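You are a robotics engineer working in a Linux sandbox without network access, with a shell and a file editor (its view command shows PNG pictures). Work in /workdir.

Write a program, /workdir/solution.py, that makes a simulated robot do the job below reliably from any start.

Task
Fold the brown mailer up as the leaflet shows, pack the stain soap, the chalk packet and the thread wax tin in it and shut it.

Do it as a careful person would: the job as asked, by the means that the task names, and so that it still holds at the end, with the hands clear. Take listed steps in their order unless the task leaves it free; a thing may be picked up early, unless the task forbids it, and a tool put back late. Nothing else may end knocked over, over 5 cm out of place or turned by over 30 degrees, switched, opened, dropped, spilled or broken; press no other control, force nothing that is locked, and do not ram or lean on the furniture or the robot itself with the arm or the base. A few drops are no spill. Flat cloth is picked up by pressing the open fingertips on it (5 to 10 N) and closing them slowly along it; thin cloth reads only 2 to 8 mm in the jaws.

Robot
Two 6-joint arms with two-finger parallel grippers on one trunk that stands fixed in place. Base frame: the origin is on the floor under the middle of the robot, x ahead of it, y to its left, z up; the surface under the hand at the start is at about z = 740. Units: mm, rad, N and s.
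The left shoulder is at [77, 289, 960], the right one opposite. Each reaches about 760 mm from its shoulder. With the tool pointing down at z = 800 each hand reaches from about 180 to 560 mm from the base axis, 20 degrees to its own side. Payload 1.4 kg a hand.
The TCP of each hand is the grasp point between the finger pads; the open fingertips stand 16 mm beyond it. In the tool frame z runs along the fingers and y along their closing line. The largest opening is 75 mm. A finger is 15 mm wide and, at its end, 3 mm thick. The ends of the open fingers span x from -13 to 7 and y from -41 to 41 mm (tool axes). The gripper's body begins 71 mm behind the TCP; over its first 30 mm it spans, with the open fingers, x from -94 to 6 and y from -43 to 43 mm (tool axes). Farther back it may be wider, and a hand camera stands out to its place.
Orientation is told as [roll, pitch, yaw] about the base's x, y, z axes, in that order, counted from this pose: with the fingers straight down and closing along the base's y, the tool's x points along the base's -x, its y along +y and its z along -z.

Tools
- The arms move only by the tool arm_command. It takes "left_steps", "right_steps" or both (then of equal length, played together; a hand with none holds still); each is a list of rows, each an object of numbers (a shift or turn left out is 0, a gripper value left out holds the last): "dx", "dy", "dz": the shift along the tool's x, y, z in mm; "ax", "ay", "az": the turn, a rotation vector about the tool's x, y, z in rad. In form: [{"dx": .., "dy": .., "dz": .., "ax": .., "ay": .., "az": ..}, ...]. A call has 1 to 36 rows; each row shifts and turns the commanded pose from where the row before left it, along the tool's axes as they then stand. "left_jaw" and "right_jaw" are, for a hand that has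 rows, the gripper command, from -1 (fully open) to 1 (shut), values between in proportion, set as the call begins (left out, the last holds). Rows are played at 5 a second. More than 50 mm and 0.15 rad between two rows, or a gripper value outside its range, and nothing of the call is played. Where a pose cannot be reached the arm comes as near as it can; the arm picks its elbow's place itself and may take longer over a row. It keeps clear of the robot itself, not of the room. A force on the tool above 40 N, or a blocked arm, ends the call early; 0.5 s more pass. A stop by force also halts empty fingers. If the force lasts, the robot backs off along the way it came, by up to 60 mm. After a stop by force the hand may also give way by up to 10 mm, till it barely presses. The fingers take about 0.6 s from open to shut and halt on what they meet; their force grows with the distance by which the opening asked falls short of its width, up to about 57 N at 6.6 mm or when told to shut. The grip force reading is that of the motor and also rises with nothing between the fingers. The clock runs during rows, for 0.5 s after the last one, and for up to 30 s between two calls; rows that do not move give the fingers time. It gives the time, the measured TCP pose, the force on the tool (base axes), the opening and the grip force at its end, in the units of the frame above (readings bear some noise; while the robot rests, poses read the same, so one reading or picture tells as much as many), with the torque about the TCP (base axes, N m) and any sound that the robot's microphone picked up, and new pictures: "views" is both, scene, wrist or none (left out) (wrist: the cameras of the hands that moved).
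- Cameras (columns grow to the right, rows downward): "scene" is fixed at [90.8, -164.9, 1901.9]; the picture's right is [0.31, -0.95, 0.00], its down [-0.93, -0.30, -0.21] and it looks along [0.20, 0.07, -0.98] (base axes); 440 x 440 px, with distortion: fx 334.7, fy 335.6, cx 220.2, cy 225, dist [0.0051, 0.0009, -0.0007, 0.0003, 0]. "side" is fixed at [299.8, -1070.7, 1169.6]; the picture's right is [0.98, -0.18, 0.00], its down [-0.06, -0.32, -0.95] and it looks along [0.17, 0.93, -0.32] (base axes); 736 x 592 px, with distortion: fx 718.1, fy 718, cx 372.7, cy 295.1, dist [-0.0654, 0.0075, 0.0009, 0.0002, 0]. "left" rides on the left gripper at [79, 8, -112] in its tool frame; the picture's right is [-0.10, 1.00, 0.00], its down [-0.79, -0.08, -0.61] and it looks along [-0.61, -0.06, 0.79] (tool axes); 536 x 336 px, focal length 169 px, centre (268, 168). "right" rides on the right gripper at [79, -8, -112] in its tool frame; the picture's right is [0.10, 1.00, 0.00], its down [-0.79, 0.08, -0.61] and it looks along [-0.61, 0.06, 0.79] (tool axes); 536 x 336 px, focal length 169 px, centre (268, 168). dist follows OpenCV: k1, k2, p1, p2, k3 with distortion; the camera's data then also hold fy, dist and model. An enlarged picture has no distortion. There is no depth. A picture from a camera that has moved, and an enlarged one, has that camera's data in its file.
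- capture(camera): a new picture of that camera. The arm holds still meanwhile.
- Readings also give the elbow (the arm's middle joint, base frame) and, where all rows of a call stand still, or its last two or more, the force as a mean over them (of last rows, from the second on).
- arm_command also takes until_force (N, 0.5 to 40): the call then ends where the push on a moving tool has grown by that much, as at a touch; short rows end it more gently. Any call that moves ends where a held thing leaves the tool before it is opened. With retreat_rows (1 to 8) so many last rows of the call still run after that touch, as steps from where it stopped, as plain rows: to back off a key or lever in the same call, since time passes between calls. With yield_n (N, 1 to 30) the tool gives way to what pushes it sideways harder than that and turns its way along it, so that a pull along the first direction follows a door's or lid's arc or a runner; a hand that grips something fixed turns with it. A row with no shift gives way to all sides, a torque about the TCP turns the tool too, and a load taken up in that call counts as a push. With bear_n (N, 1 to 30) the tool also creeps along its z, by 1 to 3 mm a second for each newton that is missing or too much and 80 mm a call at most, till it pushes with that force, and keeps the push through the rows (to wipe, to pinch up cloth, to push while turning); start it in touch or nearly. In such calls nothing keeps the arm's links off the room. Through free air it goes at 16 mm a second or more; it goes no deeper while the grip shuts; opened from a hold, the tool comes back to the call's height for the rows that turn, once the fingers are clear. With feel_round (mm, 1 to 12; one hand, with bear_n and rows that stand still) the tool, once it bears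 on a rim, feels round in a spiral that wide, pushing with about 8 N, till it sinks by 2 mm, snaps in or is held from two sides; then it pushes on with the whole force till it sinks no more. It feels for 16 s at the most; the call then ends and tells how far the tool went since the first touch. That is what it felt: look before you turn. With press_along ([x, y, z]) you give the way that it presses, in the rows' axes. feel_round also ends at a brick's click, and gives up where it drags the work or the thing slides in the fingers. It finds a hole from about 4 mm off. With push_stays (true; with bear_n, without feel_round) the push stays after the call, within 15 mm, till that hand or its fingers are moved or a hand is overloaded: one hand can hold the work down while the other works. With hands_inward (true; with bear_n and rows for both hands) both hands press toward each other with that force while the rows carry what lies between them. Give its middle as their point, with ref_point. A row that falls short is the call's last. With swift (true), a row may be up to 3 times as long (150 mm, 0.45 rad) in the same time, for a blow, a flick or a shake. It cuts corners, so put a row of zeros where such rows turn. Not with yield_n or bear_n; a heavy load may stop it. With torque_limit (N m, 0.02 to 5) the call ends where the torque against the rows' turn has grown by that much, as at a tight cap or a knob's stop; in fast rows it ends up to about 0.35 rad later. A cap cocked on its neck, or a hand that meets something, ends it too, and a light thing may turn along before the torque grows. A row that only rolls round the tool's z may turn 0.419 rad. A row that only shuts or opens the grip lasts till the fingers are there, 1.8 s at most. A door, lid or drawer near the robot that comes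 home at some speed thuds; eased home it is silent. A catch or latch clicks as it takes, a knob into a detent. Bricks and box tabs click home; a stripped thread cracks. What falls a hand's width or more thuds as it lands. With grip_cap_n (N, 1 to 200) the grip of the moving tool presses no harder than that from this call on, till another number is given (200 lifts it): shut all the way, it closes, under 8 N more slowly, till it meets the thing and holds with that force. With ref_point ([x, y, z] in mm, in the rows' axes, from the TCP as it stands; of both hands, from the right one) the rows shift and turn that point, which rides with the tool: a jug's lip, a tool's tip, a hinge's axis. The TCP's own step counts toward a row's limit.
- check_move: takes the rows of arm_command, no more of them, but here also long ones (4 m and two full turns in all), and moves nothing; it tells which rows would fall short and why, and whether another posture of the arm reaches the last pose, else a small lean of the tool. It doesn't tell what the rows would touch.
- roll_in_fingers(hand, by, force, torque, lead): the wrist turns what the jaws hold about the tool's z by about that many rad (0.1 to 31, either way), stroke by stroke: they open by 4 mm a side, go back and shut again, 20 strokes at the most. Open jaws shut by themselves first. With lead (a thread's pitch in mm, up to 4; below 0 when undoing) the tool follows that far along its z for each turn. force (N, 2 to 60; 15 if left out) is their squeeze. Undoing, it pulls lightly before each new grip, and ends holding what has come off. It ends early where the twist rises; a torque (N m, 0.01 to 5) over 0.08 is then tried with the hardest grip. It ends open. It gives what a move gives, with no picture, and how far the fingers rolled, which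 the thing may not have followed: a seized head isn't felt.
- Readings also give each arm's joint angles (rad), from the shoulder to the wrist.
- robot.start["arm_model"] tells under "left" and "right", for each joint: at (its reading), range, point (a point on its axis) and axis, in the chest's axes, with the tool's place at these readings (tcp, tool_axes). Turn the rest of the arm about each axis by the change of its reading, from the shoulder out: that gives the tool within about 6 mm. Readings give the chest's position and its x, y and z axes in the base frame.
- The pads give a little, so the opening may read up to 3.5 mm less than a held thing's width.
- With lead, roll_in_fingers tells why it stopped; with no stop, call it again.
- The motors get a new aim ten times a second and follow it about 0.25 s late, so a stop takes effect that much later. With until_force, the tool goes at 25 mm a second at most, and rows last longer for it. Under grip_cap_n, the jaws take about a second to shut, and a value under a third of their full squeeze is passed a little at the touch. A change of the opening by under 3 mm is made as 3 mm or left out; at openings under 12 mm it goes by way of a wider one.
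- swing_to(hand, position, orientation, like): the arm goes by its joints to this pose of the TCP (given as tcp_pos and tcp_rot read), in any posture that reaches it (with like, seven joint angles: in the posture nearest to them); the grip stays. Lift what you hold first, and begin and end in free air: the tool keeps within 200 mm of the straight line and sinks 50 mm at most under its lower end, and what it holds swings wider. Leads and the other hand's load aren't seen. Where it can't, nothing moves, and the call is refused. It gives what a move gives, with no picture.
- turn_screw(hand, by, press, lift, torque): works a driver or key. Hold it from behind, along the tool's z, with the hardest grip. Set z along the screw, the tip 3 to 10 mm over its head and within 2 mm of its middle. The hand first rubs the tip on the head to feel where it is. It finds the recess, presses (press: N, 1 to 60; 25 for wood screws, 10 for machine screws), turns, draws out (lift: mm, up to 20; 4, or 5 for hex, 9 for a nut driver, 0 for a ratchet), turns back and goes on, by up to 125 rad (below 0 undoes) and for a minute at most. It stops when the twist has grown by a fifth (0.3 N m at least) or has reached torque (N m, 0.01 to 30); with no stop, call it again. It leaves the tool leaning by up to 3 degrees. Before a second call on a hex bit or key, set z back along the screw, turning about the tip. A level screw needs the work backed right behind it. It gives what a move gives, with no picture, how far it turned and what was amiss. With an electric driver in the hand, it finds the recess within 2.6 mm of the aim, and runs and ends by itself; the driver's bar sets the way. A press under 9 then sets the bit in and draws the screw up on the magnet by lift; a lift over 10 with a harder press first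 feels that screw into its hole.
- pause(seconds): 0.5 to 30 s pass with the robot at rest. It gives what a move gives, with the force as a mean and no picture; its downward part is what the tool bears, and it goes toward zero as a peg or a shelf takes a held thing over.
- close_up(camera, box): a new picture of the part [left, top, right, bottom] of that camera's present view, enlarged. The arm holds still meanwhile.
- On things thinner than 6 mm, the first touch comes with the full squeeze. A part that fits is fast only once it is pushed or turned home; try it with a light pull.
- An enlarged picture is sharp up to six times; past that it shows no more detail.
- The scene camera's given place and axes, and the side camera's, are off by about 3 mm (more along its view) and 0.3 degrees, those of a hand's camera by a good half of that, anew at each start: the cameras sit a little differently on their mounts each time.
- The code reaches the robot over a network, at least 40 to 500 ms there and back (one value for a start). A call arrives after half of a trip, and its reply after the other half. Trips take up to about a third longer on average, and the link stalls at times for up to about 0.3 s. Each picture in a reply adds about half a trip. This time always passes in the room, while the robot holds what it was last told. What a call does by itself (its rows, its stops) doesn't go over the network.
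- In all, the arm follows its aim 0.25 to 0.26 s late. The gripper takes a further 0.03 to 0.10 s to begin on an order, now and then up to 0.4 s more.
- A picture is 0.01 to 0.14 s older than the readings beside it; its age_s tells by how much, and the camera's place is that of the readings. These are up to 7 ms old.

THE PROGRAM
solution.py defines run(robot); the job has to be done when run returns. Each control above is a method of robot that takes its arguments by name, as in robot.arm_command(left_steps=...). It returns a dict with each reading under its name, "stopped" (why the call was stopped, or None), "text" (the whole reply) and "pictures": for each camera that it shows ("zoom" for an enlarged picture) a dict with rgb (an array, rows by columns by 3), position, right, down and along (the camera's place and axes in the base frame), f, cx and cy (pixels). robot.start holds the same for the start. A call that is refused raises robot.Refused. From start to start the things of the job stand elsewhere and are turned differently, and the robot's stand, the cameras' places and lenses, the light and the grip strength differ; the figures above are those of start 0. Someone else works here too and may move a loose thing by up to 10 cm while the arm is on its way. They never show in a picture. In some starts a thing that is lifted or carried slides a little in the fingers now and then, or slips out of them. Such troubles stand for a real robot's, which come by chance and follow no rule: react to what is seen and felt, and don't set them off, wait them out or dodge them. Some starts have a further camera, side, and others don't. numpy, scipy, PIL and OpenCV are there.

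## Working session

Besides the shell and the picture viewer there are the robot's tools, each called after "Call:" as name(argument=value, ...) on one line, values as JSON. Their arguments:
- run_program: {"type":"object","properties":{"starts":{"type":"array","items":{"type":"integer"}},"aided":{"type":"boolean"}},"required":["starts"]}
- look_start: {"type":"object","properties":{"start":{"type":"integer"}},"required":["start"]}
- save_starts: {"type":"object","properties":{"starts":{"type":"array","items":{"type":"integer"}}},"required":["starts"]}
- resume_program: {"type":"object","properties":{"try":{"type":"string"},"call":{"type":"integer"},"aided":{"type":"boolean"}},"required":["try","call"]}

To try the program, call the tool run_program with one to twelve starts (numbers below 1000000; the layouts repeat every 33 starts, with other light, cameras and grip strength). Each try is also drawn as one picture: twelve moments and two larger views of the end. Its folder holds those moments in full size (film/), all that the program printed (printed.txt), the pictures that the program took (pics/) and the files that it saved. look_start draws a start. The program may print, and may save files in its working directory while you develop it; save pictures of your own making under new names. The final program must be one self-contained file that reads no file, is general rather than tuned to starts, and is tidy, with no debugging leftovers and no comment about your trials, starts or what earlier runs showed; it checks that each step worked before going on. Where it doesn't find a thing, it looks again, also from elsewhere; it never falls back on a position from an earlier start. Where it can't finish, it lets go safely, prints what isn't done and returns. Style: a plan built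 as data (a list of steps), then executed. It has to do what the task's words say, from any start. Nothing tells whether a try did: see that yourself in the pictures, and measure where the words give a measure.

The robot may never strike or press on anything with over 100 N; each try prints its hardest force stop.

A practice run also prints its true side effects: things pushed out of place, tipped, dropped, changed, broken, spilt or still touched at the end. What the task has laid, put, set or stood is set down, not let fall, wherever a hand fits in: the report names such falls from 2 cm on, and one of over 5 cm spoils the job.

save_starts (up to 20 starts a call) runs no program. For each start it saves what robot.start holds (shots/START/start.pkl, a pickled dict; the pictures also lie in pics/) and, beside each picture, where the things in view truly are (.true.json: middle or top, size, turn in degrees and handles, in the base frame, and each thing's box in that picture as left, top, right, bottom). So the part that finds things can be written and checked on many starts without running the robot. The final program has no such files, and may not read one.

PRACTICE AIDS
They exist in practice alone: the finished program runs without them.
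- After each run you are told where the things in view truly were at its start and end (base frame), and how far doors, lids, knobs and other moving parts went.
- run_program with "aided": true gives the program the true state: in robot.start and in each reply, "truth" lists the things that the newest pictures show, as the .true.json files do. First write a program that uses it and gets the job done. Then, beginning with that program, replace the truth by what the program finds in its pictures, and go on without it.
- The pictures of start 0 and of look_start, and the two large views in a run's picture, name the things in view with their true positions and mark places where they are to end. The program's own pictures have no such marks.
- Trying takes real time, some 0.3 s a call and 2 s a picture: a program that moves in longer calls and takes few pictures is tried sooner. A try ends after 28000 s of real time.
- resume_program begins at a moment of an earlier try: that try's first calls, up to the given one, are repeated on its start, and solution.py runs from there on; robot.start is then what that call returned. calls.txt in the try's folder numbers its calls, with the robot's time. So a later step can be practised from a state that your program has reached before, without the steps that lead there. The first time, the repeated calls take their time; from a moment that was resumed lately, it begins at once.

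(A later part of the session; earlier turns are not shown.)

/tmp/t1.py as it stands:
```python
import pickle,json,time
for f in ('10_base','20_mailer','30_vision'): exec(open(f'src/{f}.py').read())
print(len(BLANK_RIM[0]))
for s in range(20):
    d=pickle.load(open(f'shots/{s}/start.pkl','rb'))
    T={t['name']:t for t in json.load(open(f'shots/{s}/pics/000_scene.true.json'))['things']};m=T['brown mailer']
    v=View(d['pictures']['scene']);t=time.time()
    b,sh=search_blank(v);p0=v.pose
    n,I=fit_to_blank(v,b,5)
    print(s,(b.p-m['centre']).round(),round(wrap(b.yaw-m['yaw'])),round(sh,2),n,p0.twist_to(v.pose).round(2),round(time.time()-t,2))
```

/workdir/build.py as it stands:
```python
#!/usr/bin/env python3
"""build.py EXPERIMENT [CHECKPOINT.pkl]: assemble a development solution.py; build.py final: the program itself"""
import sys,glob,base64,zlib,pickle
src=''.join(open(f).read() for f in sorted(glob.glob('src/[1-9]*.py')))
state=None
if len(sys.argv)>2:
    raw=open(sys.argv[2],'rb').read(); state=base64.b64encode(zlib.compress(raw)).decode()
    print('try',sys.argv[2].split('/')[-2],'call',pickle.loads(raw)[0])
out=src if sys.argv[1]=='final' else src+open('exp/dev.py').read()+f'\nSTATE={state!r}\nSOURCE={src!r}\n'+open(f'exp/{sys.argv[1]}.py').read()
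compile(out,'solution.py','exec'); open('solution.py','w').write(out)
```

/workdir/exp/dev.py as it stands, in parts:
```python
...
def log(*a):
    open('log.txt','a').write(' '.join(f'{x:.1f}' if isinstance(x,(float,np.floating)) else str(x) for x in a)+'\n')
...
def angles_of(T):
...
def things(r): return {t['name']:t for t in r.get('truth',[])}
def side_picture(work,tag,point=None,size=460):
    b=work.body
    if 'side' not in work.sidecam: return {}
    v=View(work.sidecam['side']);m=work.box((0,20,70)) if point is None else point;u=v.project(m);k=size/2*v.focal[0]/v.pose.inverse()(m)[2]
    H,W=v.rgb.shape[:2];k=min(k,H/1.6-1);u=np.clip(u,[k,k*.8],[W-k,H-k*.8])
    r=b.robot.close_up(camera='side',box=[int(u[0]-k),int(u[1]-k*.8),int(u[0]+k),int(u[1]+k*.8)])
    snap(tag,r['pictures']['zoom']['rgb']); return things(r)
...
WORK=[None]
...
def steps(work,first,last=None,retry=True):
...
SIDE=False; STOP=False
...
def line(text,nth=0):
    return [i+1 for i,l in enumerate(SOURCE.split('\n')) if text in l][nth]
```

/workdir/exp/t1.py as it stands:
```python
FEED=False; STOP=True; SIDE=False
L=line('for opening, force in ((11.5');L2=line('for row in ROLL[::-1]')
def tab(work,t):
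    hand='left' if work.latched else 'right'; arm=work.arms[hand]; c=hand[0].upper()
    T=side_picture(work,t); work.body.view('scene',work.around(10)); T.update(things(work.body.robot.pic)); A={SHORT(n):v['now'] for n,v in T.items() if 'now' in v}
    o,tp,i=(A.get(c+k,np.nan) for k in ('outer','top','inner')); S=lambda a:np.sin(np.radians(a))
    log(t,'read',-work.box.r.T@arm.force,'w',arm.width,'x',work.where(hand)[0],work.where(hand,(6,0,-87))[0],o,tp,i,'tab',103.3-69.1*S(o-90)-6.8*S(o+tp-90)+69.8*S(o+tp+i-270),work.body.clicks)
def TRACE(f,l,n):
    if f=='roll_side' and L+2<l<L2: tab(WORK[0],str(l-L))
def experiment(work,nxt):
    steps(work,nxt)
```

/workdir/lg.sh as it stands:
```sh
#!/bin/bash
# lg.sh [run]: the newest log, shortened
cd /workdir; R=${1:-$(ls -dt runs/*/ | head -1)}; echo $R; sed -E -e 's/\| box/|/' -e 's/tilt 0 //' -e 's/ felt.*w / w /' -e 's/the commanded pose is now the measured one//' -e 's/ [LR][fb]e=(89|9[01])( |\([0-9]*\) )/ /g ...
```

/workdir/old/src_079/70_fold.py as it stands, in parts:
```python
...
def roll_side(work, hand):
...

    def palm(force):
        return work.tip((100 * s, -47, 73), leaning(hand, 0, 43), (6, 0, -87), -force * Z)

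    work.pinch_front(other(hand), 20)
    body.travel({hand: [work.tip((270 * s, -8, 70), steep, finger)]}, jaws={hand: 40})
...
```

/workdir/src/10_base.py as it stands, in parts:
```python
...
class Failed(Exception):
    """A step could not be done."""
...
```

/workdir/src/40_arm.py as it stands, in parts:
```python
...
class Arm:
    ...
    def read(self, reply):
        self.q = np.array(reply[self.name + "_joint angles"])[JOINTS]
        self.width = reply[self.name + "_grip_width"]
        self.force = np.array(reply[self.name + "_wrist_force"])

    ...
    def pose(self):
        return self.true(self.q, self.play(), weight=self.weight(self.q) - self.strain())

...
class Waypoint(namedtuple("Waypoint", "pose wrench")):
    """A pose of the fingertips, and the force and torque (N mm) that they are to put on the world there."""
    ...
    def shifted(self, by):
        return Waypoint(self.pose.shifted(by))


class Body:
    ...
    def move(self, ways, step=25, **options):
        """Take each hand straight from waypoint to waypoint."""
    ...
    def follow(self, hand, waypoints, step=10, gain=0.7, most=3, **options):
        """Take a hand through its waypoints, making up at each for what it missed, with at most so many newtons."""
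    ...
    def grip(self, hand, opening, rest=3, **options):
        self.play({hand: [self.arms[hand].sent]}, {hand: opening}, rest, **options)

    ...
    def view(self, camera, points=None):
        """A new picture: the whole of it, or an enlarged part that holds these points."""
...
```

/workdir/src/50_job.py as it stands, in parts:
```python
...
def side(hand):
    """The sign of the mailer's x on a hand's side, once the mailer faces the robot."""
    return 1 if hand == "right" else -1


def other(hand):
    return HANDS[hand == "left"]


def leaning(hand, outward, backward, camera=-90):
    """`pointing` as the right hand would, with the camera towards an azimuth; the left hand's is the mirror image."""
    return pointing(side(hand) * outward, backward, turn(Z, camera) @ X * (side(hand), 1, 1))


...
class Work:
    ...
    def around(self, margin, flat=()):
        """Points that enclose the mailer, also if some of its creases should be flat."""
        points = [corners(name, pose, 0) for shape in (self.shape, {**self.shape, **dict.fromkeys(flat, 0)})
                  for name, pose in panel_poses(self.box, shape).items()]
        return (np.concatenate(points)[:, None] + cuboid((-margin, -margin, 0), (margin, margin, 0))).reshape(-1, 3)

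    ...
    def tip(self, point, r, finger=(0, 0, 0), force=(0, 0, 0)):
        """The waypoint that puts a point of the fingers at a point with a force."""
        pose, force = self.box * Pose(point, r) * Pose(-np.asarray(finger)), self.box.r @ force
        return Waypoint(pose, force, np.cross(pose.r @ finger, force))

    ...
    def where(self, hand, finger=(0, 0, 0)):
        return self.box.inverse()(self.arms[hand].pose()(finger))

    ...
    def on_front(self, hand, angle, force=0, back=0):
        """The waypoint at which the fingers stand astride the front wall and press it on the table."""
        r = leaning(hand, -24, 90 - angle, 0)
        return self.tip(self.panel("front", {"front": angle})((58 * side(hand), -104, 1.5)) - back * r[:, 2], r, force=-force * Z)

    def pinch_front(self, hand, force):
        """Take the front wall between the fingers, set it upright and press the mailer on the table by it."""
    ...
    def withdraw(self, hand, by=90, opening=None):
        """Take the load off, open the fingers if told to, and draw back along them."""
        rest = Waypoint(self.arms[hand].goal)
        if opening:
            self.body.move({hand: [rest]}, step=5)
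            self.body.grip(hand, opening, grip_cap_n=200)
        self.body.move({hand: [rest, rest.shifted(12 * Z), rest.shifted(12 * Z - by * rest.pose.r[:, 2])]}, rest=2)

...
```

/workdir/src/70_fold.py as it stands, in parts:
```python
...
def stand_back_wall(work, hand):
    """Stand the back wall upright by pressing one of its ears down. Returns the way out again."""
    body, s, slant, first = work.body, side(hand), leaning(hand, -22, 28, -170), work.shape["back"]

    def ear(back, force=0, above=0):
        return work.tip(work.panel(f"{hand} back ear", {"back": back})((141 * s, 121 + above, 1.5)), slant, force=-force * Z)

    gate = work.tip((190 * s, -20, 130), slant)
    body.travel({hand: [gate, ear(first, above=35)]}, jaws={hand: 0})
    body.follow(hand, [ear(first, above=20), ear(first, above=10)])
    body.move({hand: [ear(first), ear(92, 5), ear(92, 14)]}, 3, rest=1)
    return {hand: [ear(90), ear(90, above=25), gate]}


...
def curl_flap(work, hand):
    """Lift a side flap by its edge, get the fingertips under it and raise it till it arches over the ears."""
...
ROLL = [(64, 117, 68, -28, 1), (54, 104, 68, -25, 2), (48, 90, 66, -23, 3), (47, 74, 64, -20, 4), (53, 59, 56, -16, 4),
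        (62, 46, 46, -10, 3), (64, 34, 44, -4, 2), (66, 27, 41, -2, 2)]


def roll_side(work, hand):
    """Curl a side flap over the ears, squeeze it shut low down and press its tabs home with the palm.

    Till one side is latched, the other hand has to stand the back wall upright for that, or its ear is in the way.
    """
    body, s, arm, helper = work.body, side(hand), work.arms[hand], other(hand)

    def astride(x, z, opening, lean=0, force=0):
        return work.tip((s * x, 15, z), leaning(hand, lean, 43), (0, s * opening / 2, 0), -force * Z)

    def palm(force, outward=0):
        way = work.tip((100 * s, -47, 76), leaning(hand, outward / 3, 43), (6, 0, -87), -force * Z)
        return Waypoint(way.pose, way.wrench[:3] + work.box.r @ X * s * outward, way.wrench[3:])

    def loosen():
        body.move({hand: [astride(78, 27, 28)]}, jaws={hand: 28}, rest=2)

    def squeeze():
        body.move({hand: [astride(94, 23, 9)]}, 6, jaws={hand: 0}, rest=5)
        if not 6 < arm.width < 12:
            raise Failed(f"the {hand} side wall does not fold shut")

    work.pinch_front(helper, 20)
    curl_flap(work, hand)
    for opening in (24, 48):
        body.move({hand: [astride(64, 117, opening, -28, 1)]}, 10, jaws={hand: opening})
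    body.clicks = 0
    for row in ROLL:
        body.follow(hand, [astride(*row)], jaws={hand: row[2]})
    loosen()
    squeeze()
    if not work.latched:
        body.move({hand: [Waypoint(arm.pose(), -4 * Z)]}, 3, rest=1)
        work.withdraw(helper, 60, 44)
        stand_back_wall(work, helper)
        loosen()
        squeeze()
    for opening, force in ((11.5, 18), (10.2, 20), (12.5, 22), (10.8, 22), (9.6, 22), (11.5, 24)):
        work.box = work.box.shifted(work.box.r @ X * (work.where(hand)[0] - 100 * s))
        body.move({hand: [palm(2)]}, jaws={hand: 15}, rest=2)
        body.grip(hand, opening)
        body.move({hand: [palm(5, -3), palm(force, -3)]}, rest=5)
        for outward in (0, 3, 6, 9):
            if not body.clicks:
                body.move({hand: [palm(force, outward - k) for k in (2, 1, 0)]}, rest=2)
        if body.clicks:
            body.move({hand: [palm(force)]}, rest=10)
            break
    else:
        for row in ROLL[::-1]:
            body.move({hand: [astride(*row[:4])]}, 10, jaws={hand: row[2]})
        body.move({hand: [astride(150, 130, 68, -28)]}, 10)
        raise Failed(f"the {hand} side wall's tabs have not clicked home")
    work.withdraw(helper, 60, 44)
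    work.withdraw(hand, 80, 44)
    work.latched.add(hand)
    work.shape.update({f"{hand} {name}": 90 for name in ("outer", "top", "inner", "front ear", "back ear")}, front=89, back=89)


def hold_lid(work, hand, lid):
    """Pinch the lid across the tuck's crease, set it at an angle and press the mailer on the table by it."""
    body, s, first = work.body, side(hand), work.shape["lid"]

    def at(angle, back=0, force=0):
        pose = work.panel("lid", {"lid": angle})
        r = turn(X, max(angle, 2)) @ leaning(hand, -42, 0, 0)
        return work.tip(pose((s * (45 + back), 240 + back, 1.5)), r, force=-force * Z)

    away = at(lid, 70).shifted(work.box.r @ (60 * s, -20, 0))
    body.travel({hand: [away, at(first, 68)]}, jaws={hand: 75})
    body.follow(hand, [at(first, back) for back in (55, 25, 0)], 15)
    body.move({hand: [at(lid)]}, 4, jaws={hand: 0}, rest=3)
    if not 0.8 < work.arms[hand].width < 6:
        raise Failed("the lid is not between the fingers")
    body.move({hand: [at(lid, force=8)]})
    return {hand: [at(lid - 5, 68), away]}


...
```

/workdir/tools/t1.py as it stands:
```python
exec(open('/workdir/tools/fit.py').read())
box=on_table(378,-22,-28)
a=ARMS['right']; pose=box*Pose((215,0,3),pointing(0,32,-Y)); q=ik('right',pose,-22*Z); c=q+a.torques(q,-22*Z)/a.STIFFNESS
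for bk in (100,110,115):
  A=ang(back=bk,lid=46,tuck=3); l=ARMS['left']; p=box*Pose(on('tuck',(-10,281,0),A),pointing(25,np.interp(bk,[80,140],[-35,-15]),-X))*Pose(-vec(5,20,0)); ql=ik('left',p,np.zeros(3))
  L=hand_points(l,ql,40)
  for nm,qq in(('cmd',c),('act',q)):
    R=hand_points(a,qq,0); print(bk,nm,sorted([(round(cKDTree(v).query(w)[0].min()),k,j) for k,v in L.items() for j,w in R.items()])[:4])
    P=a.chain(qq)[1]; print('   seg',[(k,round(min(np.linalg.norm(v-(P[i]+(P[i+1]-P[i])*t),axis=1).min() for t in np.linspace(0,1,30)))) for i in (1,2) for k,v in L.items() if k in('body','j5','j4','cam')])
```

```bash
cd /workdir; python3 - <<'E'
p='src/70_fold.py'; s=open(p).read()
a=s.index('    def palm(force, outward=0):'); b=s.index('    def loosen')
s=s[:a]+'''    def palm(force):
        return work.tip((100 * s, -47, 76), leaning(hand, 0, 43), (6, 0, -87), (-2 * s, 0, -force))

'''+s[b:]
a=s.index('    for opening, force in ((11.5'); b=s.index('    else:\n        for row in ROLL[::-1]')
s=s[:a]+'''    work.box = work.box.shifted(work.box.r @ X * (work.where(hand)[0] - 100 * s))
    for again, opening in enumerate(SLOT_OPENINGS):
        body.move({hand: [palm(2)]}, jaws={hand: 15}, rest=2)
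        body.grip(hand, opening)
        body.move({hand: [palm(19 + again / 2)]}, rest=8)
        if body.clicks:
            body.move({hand: [palm(20)]}, rest=10)
            break
'''+s[b:]
s=s.replace('''(62, 46, 46, -10, 3), (64, 34, 44, -4, 2), (66, 27, 41, -2, 2)]
''','''(62, 46, 46, -10, 3), (64, 34, 44, -4, 2), (66, 27, 41, -2, 2)]
# the tabs stand over their slots only within a millimetre of the right opening
SLOT_OPENINGS = (10.5, 10.1, 10.9, 9.7, 11.3, 10.3, 10.7, 9.3, 11.8)
''')
s=s.replace('''    body.clicks = 0
    for row in ROLL:
        body.follow(hand, [astride(*row)], jaws={hand: row[2]})
    loosen()
''','''    body.clicks = 0
    for row in ROLL:
        body.follow(hand, [astride(*row)], jaws={hand: row[2]})
    body.move({helper: [work.on_front(helper, 87, 9)]})
    loosen()
''')
s=s.replace("work.pinch_front(helper, 20)","work.pinch_front(helper, 19)")
open(p,'w').write(s)
s=open('exp/t1.py').read().replace("for opening, force in ((11.5","for again, opening in enumerate(SLOT")
s=s.replace("L+2<l<L2","L+1<l<L2")
open('exp/t1.py','w').write(s)
E
python3 build.py t1 runs/077_start7/ck_roll_side_r.pkl
```

```text
try 077_start7 call 327
```

Call:
resume_program(try="077_start7", call=327, aided=true)

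```text
start 7: the program ran to its end; ended at 773 s after 79 calls; force stops 1, the hardest at 40 N; side effects: order box left back ear is still touched; order box right side is still touched; order box right inner is still touched; order box right roll is still touched; picture: runs/088_start7/film.png
truly, at the start (base frame, mm): brown mailer middle [486.0, 77.0, 741.0], turned -136.0 degrees; stain soap middle [474.0, 332.0, 749.0], turned 1.0 degrees; brown mailer inside top [489.0, 74.0, 743.0], turned -136.0 degrees; chalk packet middle [742.0, 310.0, 748.0], turned 130.0 degrees; thread wax tin middle [441.0, -304.0, 748.0], turned -101.0 degrees; brown mailer right inner wall middle [332.0, -71.0, 741.0], turned to 0.0 degrees (shut 90.0, open 0.0); brown mailer right wall top middle [359.0, -45.0, 741.0], turned to 0.0 degrees (shut 90.0, open 0.0); brown mailer right front ear middle [329.0, 57.0, 741.0], turned to -0.0 degrees (shut 90.0, open 0.0); brown mailer right outer wall middle [387.0, -19.0, 741.0], turned to 0.0 degrees (shut 90.0, open 0.0); brown mailer front wall middle [420.0, 146.0, 741.0], turned to 0.0 degrees (shut 90.0, open 0.0); brown mailer right back ear middle [460.0, -80.0, 741.0], turned to 0.0 degrees (shut 90.0, open 0.0); brown mailer left front ear middle [513.0, 233.0, 741.0], turned to -0.0 degrees (shut 90.0, open 0.0); brown mailer right lid wing middle [533.0, -143.0, 741.0], turned to 0.0 degrees (shut 90.0, open 0.0); brown mailer back wall middle [553.0, 7.0, 741.0], turned to -0.0 degrees (shut 90.0, open 0.0); brown mailer left outer wall middle [586.0, 172.0, 741.0], turned to 0.0 degrees (shut 90.0, open 0.0); brown mailer left wall top middle [614.0, 198.0, 741.0], turned to 0.0 degrees (shut 90.0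, open 0.0)
truly, at the end (base frame, mm): brown mailer middle [402.0, 18.0, 741.0], turned -90.0 degrees; stain soap middle [404.0, 407.0, 749.0], turned 18.0 degrees; brown mailer inside top [406.0, 18.0, 743.0], turned -90.0 degrees; chalk packet middle [526.0, 399.0, 748.0], turned -169.0 degrees; thread wax tin middle [411.0, -388.0, 748.0], turned -114.0 degrees; brown mailer right outer wall middle [402.0, -86.0, 776.0], turned to 89.7 degrees (shut 90.0, open 0.0); brown mailer right inner wall middle [402.0, -76.0, 779.0], turned to 105.9 degrees (shut 90.0, open 0.0); brown mailer right back ear middle [435.0, -82.0, 774.0], turned to 89.6 degrees (shut 90.0, open 0.0); brown mailer right front ear middle [365.0, -83.0, 777.0], turned to 89.5 degrees (shut 90.0, open 0.0); brown mailer right wall top middle [402.0, -83.0, 812.0], turned to 68.1 degrees (shut 90.0, open 0.0); brown mailer left back ear middle [435.0, 118.0, 774.0], turned to 88.8 degrees (shut 90.0, open 0.0); brown mailer left front ear middle [364.0, 123.0, 777.0], turned to 78.9 degrees (shut 90.0, open 0.0); brown mailer left outer wall middle [401.0, 156.0, 742.0], turned to 0.3 degrees (shut 90.0, open 0.0); brown mailer left lid wing middle [465.0, 136.0, 871.0], turned to -1.2 degrees (shut 90.0, open 0.0); brown mailer left wall top middle [401.0, 193.0, 742.0], turned to 0.6 degrees (shut 90.0, open 0.0); brown mailer back wall middle [463.0, 18.0, 776.0], turned to 91.2 degrees (shut 90.0, open 0.0)
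truly, parts that move: brown mailer right inner wall turns from 90 (shut) to 0 (open) degrees: 0 at the start, -0.3 to 124.7 on the way, 105.9 at the end; brown mailer right wall top turns from 90 (shut) to 0 (open) degrees: 0 at the start, 0 to 71.4 on the way, 68.1 at the end; brown mailer right front ear turns from 90 (shut) to 0 (open) degrees: -0 at the start, -0 to 90 on the way, 89.5 at the end; brown mailer right outer wall turns from 90 (shut) to 0 (open) degrees: 0 at the start, 0 to 90.5 on the way, 89.7 at the end; brown mailer front wall turns from 90 (shut) to 0 (open) degrees: 0 at the start, 0 to 86 on the way, 85.4 at the end; brown mailer right back ear turns from 90 (shut) to 0 (open) degrees: 0 at the start, 0 to 97.8 on the way, 89.6 at the end; brown mailer left front ear turns from 90 (shut) to 0 (open) degrees: -0 at the start, -0 to 79.3 on the way, 78.9 at the end; brown mailer right lid wing turns from 90 (shut) to 0 (open) degrees: 0 at the start, -0.1 to 0 on the way, -0.1 at the end
Trouble at 'roll the right side wall in': an arm was stopped in row 6 (right hand): the force on the tool passed its limit at 40 N (the readings are from after the stop).
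```

```bash
cd /workdir; N=70 W=210 ./lg.sh | tr -d "'"
```

```text
runs/088_start7/
2 read [ -5.3   6.9 -11.9] w 10.4 x 99.8 100.8 90.3 62.7 115.6 tab 95.2 0
3 read [ -3.6   4.2 -27.4] w 10.4 x 99.5 100.2 90.0 69.2 109.5 tab 95.4 0
2 read [-2.7  3.4 -5. ] w 9.6 x 94.8 96.7 90.0 67.9 111.9 tab 96.8 0
3 read [ -2.5   3.8 -26. ] w 9.6 x 96.2 97.7 89.9 69.9 110.0 tab 96.8 0
2 read [-4.7  5.2 -9.5] w 11.9 x 95.9 97.6 89.9 69.4 107.1 tab 92.7 0
3 read [ -1.7   3.6 -28.4] w 10.7 x 97.4 98.5 89.9 69.6 108.5 tab 94.6 0
2 read [-2.9  3.6 -5.1] w 8.4 x 94.8 96.5 90.0 68.5 111.5 tab 97.0 0
3 read [ -2.5   3.4 -27.9] w 8.4 x 95.1 96.5 90.0 68.6 111.5 tab 97.1 0
   note 404 [stopped in row 6 (right hand): the force on the tool passed its limit at 40 N (the readings are from after the stop); ]
[404] TROUBLE in roll_side_r : <run_path>.Failed: an arm was stopped in row 6 (right hand): the force on the tool passed its limit at 40 N (the readings are from after the stop) @ [roll_side:1596, move:817,
     l tip [-108.9   18.7   54.6] miss [0. 0. 0.] read [ 1.   0.8 -1.5] w 0.0
     r tip [91.1 24.3 21.3] miss [0. 0. 0.] read [-0.1  2.1 -1.9] w 15.1
[406] trouble: front=84 back=91(80) Lfe=79 Lbe=89(77) Rtop=68(0) Rinner=106(0) | 402 18 -90 err -10.8 -14.0 -0.7
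```

```bash
cd /workdir; python3 - <<'E'
p='src/70_fold.py'; s=open(p).read()
a=s.index('    for again, opening in enumerate(SLOT'); b=s.index('    else:\n        for row in ROLL[::-1]')
s=s[:a]+'''    for force in (18, 20, 16, 22):
        body.grip(hand, 12.5, grip_cap_n=200)
        body.move({hand: [palm(2)]}, rest=1)
        body.move({hand: [palm(force)]}, rest=8)
        for cap in (3, 5, 7, 9, 12, 15, 19, 24):
            if not body.clicks and arm.width > 9.2:
                body.grip(hand, 0, rest=4, grip_cap_n=cap)
        if not body.clicks:
            body.grip(hand, 13, rest=6, grip_cap_n=200)
        if body.clicks:
            body.grip(hand, 13, rest=10, grip_cap_n=200)
            break
        body.move({hand: [palm(2)]}, rest=1)
'''+s[b:]
s=s.replace("(6, 0, -87), (-2 * s, 0, -force))","(6, 0, -87), -force * Z)")
open(p,'w').write(s)
s=open('exp/t1.py').read().replace("for again, opening in enumerate(SLOT","for force in (18, 20, 16")
s=s.replace("'w',arm.width,","'w',arm.width,work.body.robot.lastmove[hand+'_grip_force'],")
open('exp/t1.py','w').write(s)
E
python3 build.py t1 runs/077_start7/ck_roll_side_r.pkl
```

```text
try 077_start7 call 327
```

Call:
resume_program(try="077_start7", call=327, aided=true)

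```text
start 7: the program ran to its end; ended at 815 s after 139 calls; force stops 0; side effects: order box left back ear is still touched; picture: runs/089_start7/film.png
truly, at the start (base frame, mm): brown mailer middle [486.0, 77.0, 741.0], turned -136.0 degrees; stain soap middle [474.0, 332.0, 749.0], turned 1.0 degrees; brown mailer inside top [489.0, 74.0, 743.0], turned -136.0 degrees; chalk packet middle [742.0, 310.0, 748.0], turned 130.0 degrees; thread wax tin middle [441.0, -304.0, 748.0], turned -101.0 degrees; brown mailer right inner wall middle [332.0, -71.0, 741.0], turned to 0.0 degrees (shut 90.0, open 0.0); brown mailer right wall top middle [359.0, -45.0, 741.0], turned to 0.0 degrees (shut 90.0, open 0.0); brown mailer right front ear middle [329.0, 57.0, 741.0], turned to -0.0 degrees (shut 90.0, open 0.0); brown mailer right outer wall middle [387.0, -19.0, 741.0], turned to 0.0 degrees (shut 90.0, open 0.0); brown mailer front wall middle [420.0, 146.0, 741.0], turned to 0.0 degrees (shut 90.0, open 0.0); brown mailer right back ear middle [460.0, -80.0, 741.0], turned to 0.0 degrees (shut 90.0, open 0.0); brown mailer left front ear middle [513.0, 233.0, 741.0], turned to -0.0 degrees (shut 90.0, open 0.0); brown mailer right lid wing middle [533.0, -143.0, 741.0], turned to 0.0 degrees (shut 90.0, open 0.0); brown mailer back wall middle [553.0, 7.0, 741.0], turned to -0.0 degrees (shut 90.0, open 0.0); brown mailer left outer wall middle [586.0, 172.0, 741.0], turned to 0.0 degrees (shut 90.0, open 0.0); brown mailer left wall top middle [614.0, 198.0, 741.0], turned to 0.0 degrees (shut 90.0, open 0.0)
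truly, at the end (base frame, mm): brown mailer middle [398.0, 12.0, 742.0], turned -90.0 degrees; stain soap middle [404.0, 407.0, 749.0], turned 18.0 degrees; brown mailer inside top [402.0, 12.0, 743.0], turned -90.0 degrees; chalk packet middle [526.0, 399.0, 748.0], turned -169.0 degrees; thread wax tin middle [411.0, -388.0, 748.0], turned -114.0 degrees; brown mailer left back ear middle [431.0, 115.0, 774.0], turned to 83.7 degrees (shut 90.0, open 0.0); brown mailer left front ear middle [361.0, 117.0, 777.0], turned to 79.0 degrees (shut 90.0, open 0.0); brown mailer left outer wall middle [398.0, 150.0, 742.0], turned to 0.1 degrees (shut 90.0, open 0.0); brown mailer left lid wing middle [463.0, 129.0, 871.0], turned to -1.1 degrees (shut 90.0, open 0.0); brown mailer left wall top middle [398.0, 188.0, 742.0], turned to 0.7 degrees (shut 90.0, open 0.0); brown mailer right lid wing middle [463.0, -106.0, 871.0], turned to -0.9 degrees (shut 90.0, open 0.0); brown mailer right wall top middle [398.0, -91.0, 813.0], turned to 50.6 degrees (shut 90.0, open 0.0); brown mailer left inner wall middle [398.0, 225.0, 742.0], turned to -0.0 degrees (shut 90.0, open 0.0); brown mailer right outer wall middle [398.0, -93.0, 776.0], turned to 87.9 degrees (shut 90.0, open 0.0); brown mailer right front ear middle [361.0, -88.0, 777.0], turned to 89.2 degrees (shut 90.0, open 0.0); brown mailer back wall middle [459.0, 12.0, 776.0], turned to 91.4 degrees (shut 90.0, open 0.0)
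truly, parts that move: brown mailer right inner wall turns from 90 (shut) to 0 (open) degrees: 0 at the start, -0.3 to 124 on the way, 89.8 at the end; brown mailer right wall top turns from 90 (shut) to 0 (open) degrees: 0 at the start, 0 to 70 on the way, 50.6 at the end; brown mailer right front ear turns from 90 (shut) to 0 (open) degrees: -0 at the start, -0 to 90 on the way, 89.2 at the end; brown mailer right outer wall turns from 90 (shut) to 0 (open) degrees: 0 at the start, 0 to 90.5 on the way, 87.9 at the end; brown mailer front wall turns from 90 (shut) to 0 (open) degrees: 0 at the start, 0 to 86.2 on the way, 84.8 at the end; brown mailer right back ear turns from 90 (shut) to 0 (open) degrees: 0 at the start, 0 to 98 on the way, 89.5 at the end; brown mailer left front ear turns from 90 (shut) to 0 (open) degrees: -0 at the start, -0 to 79.3 on the way, 79 at the end; brown mailer right lid wing turns from 90 (shut) to 0 (open) degrees: 0 at the start, -1 to 0 on the way, -0.9 at the end
Trouble at 'roll the right side wall in': the right side wall's tabs have not clicked home.
```

```bash
cd /workdir; N=70 W=210 ./lg.sh | tr -d "'"; grep -c "held thing" $(ls -dt runs/*/ | head -1)/log.txt
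```

```text
runs/089_start7/
2 read [ -4.6   8.2 -13.9] w 12.5 2.1 x 98.0 99.0 90.3 57.0 119.0 tab 92.7 0
3 read [ -1.4   4.3 -26.8] w 12.2 1.0 x 99.3 99.6 89.8 69.6 107.4 tab 93.3 0
6 read [ -3.    5.7 -26.9] w 11.0 2.4 x 100.0 100.1 89.9 69.5 108.8 tab 94.9 0
6 read [ -2.6   4.8 -26.8] w 11.0 2.7 x 100.0 100.1 89.9 69.5 108.8 tab 94.9 0
6 read [ -3.3   5.7 -26.1] w 10.7 4.8 x 100.4 100.4 89.9 69.5 108.9 tab 95.0 0
6 read [ -5.    6.4 -26.7] w 10.4 9.6 x 100.7 100.6 89.9 69.4 109.0 tab 95.0 0
6 read [ -2.4   5.5 -26.9] w 10.4 9.5 x 100.7 100.6 89.9 69.4 109.2 tab 95.2 0
6 read [ -3.7   6.5 -26.9] w 9.9 13.6 x 100.4 100.4 90.0 69.2 109.8 tab 95.7 0
6 read [ -4.6   5.5 -27. ] w 9.0 15.5 x 100.6 100.6 90.0 69.7 110.4 tab 97.0 0
8 read [ -2.6   5.5 -27.5] w 13.3 1.3 x 98.2 98.6 89.9 69.6 109.2 tab 95.5 0
12 read [ -3.5   6.7 -10.5] w 13.3 1.3 x 98.1 98.7 89.9 69.4 109.4 tab 95.5 0
2 read [-2.5  6.2 -8.5] w 13.3 0.6 x 98.4 98.9 89.9 69.3 109.4 tab 95.4 0
3 read [ -1.    3.7 -26.2] w 13.0 0.4 x 99.8 99.9 89.8 70.0 107.4 tab 93.7 0
6 read [ -2.3   3.9 -28. ] w 8.7 22.5 x 100.9 101.2 90.0 69.6 110.4 tab 96.9 0
8 read [ -0.7   2.6 -27.8] w 12.8 0.0 x 98.7 99.3 89.8 69.6 109.2 tab 95.5 0
12 read [-3.   5.2 -8.2] w 12.8 0.3 x 97.7 98.6 89.9 69.4 109.4 tab 95.5 0
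2 read [-3.   4.7 -7.3] w 13.0 0.8 x 97.1 98.1 89.9 69.3 109.4 tab 95.4 0
3 read [ -2.6   3.3 -23.5] w 13.0 0.8 x 97.2 98.2 89.8 69.8 106.7 tab 92.7 0
6 read [ -3.4   4.3 -26.2] w 8.7 38.6 x 99.1 99.7 90.0 69.5 110.6 tab 97.1 0
8 read [ -1.7   5.  -24.3] w 12.8 1.0 x 96.6 97.6 89.7 69.7 106.6 tab 92.4 0
12 read [-2.2  5.5 -9.3] w 12.8 1.4 x 97.1 98.1 89.8 69.6 106.7 tab 92.4 0
2 read [-1.3  4.4 -9.2] w 12.8 1.4 x 97.2 98.1 89.8 69.6 106.8 tab 92.6 0
3 read [ -0.    2.3 -27. ] w 12.8 1.3 x 100.3 100.6 89.8 69.7 106.6 tab 92.4 0
6 read [ -1.7   4.4 -28.4] w 8.7 35.8 x 102.8 102.8 90.0 69.6 110.5 tab 97.0 0
8 read [  0.6   3.9 -27.9] w 12.5 0.1 x 99.7 100.1 89.8 69.8 108.8 tab 95.2 0
12 read [-1.6  5.2 -9. ] w 12.8 0.5 x 97.2 98.2 89.8 69.6 108.9 tab 95.1 0
[464] TROUBLE in roll_side_r : <run_path>.Failed: the right side walls tabs have not clicked home @ [roll_side:1612]
     l tip [-104.9   18.8   58.1] miss [ 1.4 -0.7 -1.5] read [  0.2  -0.3 -12.3] w 0.0
     r tip [181.4  16.5 112.9] miss [ 1.3  1.5 -1.1] read [ 2.1 -4.1  1.9] w 66.7
[466] trouble: front=86 back=91(80) Lfe=79 Lbe=84(77) Rtop=51(0) | 398 12 -90 err -6.9 -8.6 -0.7
0
```

```bash
cd /workdir; python3 - <<'E'
p='src/70_fold.py'; s=open(p).read()
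a=s.index('# the tabs stand over their slots'); b=s.index('def hold_lid')
s=s[:a]+'''

def roll_side(work, hand):
    """Curl a side flap over the ears, squeeze it shut low down and press its tabs home with the palm.

    The tabs go home only while the back wall stands between about 85 and 91 degrees. Till one side is latched, the other
    hand therefore takes that wall slowly through this range while the palm presses.
    """
    body, s, arm, helper = work.body, side(hand), work.arms[hand], other(hand)

    def astride(x, z, opening, lean=0, force=0):
        return work.tip((s * x, 15, z), leaning(hand, lean, 43), (0, s * opening / 2, 0), -force * Z)

    def palm(force):
        return work.tip((100 * s, -47, 76), leaning(hand, 0, 43), (6, 0, -87), -force * Z)

    def squeeze():
        body.move({hand: [astride(78, 27, 28)]}, jaws={hand: 28}, rest=2)
        body.move({hand: [astride(94, 23, 9)]}, 6, jaws={hand: 0}, rest=5)
        if not 6 < arm.width < 12:
            raise Failed(f"the {hand} side wall does not fold shut")
        body.move({hand: [Waypoint(arm.pose(), -4 * Z)]}, 3, rest=1)

    def press(opening):
        body.grip(hand, opening, rest=5)
        body.move({hand: [palm(6), palm(19)]}, 6, rest=8)

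    work.pinch_front(helper, 19)
    curl_flap(work, hand)
    for opening in (24, 48):
        body.move({hand: [astride(64, 117, opening, -28, 1)]}, 10, jaws={hand: opening})
    body.clicks = 0
    for row in ROLL:
        body.follow(hand, [astride(*row)], jaws={hand: row[2]})
    body.move({helper: [work.on_front(helper, 87, 9)]})
    squeeze()
    work.withdraw(helper, 60, 44)
    for opening in (9.6, 10.2, 9.2, 10.6, 9.8):
        press(opening)
        way_out = None if body.clicks or work.latched else stand_back_wall(work, helper)
        if not body.clicks:
            body.move({hand: [palm(2)]})
            squeeze()
            press(opening)
        body.move({hand: [palm(21)] * 10 * bool(body.clicks) + [palm(2)]})
        if way_out:
            body.move(way_out)
        if body.clicks:
            break
    else:
        work.pinch_front(helper, 12)
        for row in ROLL[::-1]:
            body.move({hand: [astride(*row[:4])]}, 10, jaws={hand: row[2]})
        body.move({hand: [astride(150, 130, 68, -28)]}, 10)
        raise Failed(f"the {hand} side wall's tabs have not clicked home")
    work.withdraw(hand, 80, 44)
    work.latched.add(hand)
    work.shape.update({f"{hand} {name}": 90 for name in ("outer", "top", "inner", "front ear", "back ear")}, front=89, back=89)


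'''+s[b:]
s=s.replace("body.move({hand: [ear(first), ear(92, 5), ear(92, 14)]}, 3, rest=1)","body.move({hand: [ear(first)] + [ear(92, force) for force in range(1, 15)]}, 1.5, rest=1)")
open(p,'w').write(s)
E
cat > exp/t1.py <<'E'
FEED=False; STOP=True; SIDE=False
L=line('for opening in (9.6, 10.2');L2=line('for row in ROLL[::-1]')
def tab(work,t):
    hand='left' if work.latched else 'right'; arm=work.arms[hand]; c=hand[0].upper()
    T=side_picture(work,t); work.body.view('scene',work.around(10)); T.update(things(work.body.robot.pic)); A=angles_of(T)
    o,tp,i=(A.get(c+k,np.nan) for k in ('outer','top','inner')); S=lambda a:np.sin(np.radians(a))
    log(t,'read',-work.box.r.T@arm.force,'w',arm.width,'walls',A.get('front'),A.get('back'),'top',tp,'tab',103.3-69.1*S(o-90)-6.8*S(o+tp-90)+69.8*S(o+tp+i-270),work.body.clicks)
LP=line('[palm(6), palm(19)]'); LS=line('for force in range(1, 15)')
def TRACE(f,l,n):
    if f=='roll_side' and L<l<L2 or l in (LP,LS): tab(WORK[0],f+str(l-L))
def experiment(work,nxt):
    steps(work,nxt)
E
python3 build.py t1 runs/077_start7/ck_roll_side_r.pkl
```

```text
try 077_start7 call 327
```

Call:
resume_program(try="077_start7", call=327, aided=true)

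```text
start 7: the program ran to its end; ended at 1142 s after 314 calls; force stops 0; side effects: none; picture: runs/090_start7/film.png
truly, at the start (base frame, mm): brown mailer middle [486.0, 77.0, 741.0], turned -136.0 degrees; stain soap middle [474.0, 332.0, 749.0], turned 1.0 degrees; brown mailer inside top [489.0, 74.0, 743.0], turned -136.0 degrees; chalk packet middle [742.0, 310.0, 748.0], turned 130.0 degrees; thread wax tin middle [441.0, -304.0, 748.0], turned -101.0 degrees; brown mailer right inner wall middle [332.0, -71.0, 741.0], turned to 0.0 degrees (shut 90.0, open 0.0); brown mailer right wall top middle [359.0, -45.0, 741.0], turned to 0.0 degrees (shut 90.0, open 0.0); brown mailer right front ear middle [329.0, 57.0, 741.0], turned to -0.0 degrees (shut 90.0, open 0.0); brown mailer right outer wall middle [387.0, -19.0, 741.0], turned to 0.0 degrees (shut 90.0, open 0.0); brown mailer front wall middle [420.0, 146.0, 741.0], turned to 0.0 degrees (shut 90.0, open 0.0); brown mailer right back ear middle [460.0, -80.0, 741.0], turned to 0.0 degrees (shut 90.0, open 0.0); brown mailer left front ear middle [513.0, 233.0, 741.0], turned to -0.0 degrees (shut 90.0, open 0.0); brown mailer right lid wing middle [533.0, -143.0, 741.0], turned to 0.0 degrees (shut 90.0, open 0.0); brown mailer back wall middle [553.0, 7.0, 741.0], turned to -0.0 degrees (shut 90.0, open 0.0); brown mailer left outer wall middle [586.0, 172.0, 741.0], turned to 0.0 degrees (shut 90.0, open 0.0); brown mailer left wall top middle [614.0, 198.0, 741.0], turned to 0.0 degrees (shut 90.0, open 0.0)
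truly, at the end (base frame, mm): brown mailer middle [391.0, 3.0, 741.0], turned -90.0 degrees; stain soap middle [391.0, 60.0, 752.0], turned -2.0 degrees; brown mailer inside top [395.0, 3.0, 743.0], turned -90.0 degrees; chalk packet middle [371.0, 2.0, 751.0], turned -179.0 degrees; thread wax tin middle [420.0, -55.0, 751.0], turned -99.0 degrees; brown mailer right wall top middle [391.0, -97.0, 811.0], turned to 88.4 degrees (shut 90.0, open 0.0); brown mailer left wall top middle [392.0, 103.0, 810.0], turned to 90.5 degrees (shut 90.0, open 0.0); brown mailer right front ear middle [356.0, -97.0, 775.0], turned to 89.5 degrees (shut 90.0, open 0.0); brown mailer left front ear middle [358.0, 103.0, 775.0], turned to 89.5 degrees (shut 90.0, open 0.0); brown mailer right outer wall middle [391.0, -101.0, 776.0], turned to 89.6 degrees (shut 90.0, open 0.0); brown mailer right lid wing middle [392.0, -89.0, 782.0], turned to 89.6 degrees (shut 90.0, open 0.0); brown mailer right inner wall middle [391.0, -94.0, 777.0], turned to 91.0 degrees (shut 90.0, open 0.0); brown mailer left outer wall middle [392.0, 106.0, 776.0], turned to 89.6 degrees (shut 90.0, open 0.0); brown mailer left lid wing middle [393.0, 95.0, 782.0], turned to 90.3 degrees (shut 90.0, open 0.0); brown mailer left inner wall middle [392.0, 99.0, 776.0], turned to 88.9 degrees (shut 90.0, open 0.0); brown mailer right back ear middle [424.0, -98.0, 774.0], turned to 89.6 degrees (shut 90.0, open 0.0)
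truly, parts that move: brown mailer right inner wall turns from 90 (shut) to 0 (open) degrees: 0 at the start, -0.4 to 124.3 on the way, 91 at the end; brown mailer right wall top turns from 90 (shut) to 0 (open) degrees: 0 at the start, 0 to 91.1 on the way, 88.4 at the end; brown mailer right front ear turns from 90 (shut) to 0 (open) degrees: -0 at the start, -0 to 90 on the way, 89.5 at the end; brown mailer right outer wall turns from 90 (shut) to 0 (open) degrees: 0 at the start, 0 to 90.5 on the way, 89.6 at the end; brown mailer front wall turns from 90 (shut) to 0 (open) degrees: 0 at the start, 0 to 89.6 on the way, 89.4 at the end; brown mailer right back ear turns from 90 (shut) to 0 (open) degrees: 0 at the start, 0 to 97.8 on the way, 89.6 at the end; brown mailer left front ear turns from 90 (shut) to 0 (open) degrees: -0 at the start, -0 to 90 on the way, 89.5 at the end; brown mailer right lid wing turns from 90 (shut) to 0 (open) degrees: 0 at the start, 0 to 168.3 on the way, 89.6 at the end
```

```bash
cd /workdir; N=70 W=210 ./lg.sh | tr -d "'"
```

```text
runs/090_start7/
press-12 read [ -1.1   3.9 -28.1] w 9.3 walls 85.7 82.9 top 69.5 tab 96.9 0
   note 372 [heard: click, click]
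stand_back_wall-87 read [ -1.3   4.1 -26.7] w 9.6 walls 88.0 91.1 top 91.1 tab 97.0 2
roll_side7 read [ -2.1   5.4 -10.5] w 9.6 walls 88.0 91.1 top 91.1 tab 97.0 2
roll_side9 read [-1.3  3.3 -7.1] w 9.6 walls 87.8 90.9 top 91.1 tab 97.0 2
[390] roll_side_r: front=88 back=92 Lfe=79 Lbe=76 tuck=-1 | 390 -2 -87 err -1.9 -8.7 -0.5
   note 432 [heard: click, click, stopped in row 6 (left hand): the held thing left the tool; ]
press-12 read [ -0.3   2.9 -23.4] w 9.6 walls 89.2 89.1 top 91.7 tab 97.0 2
roll_side7 read [ 1.2  5.1 -7.4] w 9.6 walls 89.3 89.2 top 91.7 tab 97.0 2
[445] roll_side_l: front=90 tuck=-1 | 387 5 -91 err -1.3 -8.4 -0.2
    [447] left stain soap: 404 397 17 true 404 407 749 y18 t0
[471] pack_soap: front=90 tuck=-1 | 387 5 -91 err -1.1 -9.4 -0.0 soap(-55 0 12 y90 t0)
    [473] left chalk packet: 526 390 11 true 526 399 748 y-169 t0
[497] pack_packet: front=90 tuck=-1 | 387 5 -91 err -1.2 -9.4 -0.0 soap(-58 1 12 y88 t0) packet(0 -18 11 y-90 t0)
    [499] right thread wax tin: 406 -392 90 true 411 -388 748 y-114 t0
[523] pack_tin: front=90 tuck=-1 | 387 5 -91 err -1.5 -9.1 -0.1 soap(-58 1 12 y88 t0) packet(-1 -19 11 y-90 t0) tin(57 31 11 y-10 t0)
[559] fold_wing_r: front=90 Rwing=90 tuck=-1 | 390 5 -91 err -1.2 -8.8 0.1 soap(-57 0 12 y88 t0) packet(1 -20 11 y-88 t0) tin(57 30 11 y-9 t0)
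[595] fold_wing_l: front=90 Lwing=90 Rwing=90 tuck=0 | 389 5 -91 err -1.3 -8.6 -0.2 soap(-56 0 12 y88 t0) packet(1 -20 11 y-89 t0) tin(59 29 11 y-9 t0)
[641] shut_lid_r: front=92 back=92 Lwing=90 Rwing=90 | 391 3 -90 err -1.6 -9.6 -0.4 soap(-57 0 12 y88 t0) packet(1 -20 11 y-89 t0) tin(58 29 11 y-9 t0)
END calls 641
```

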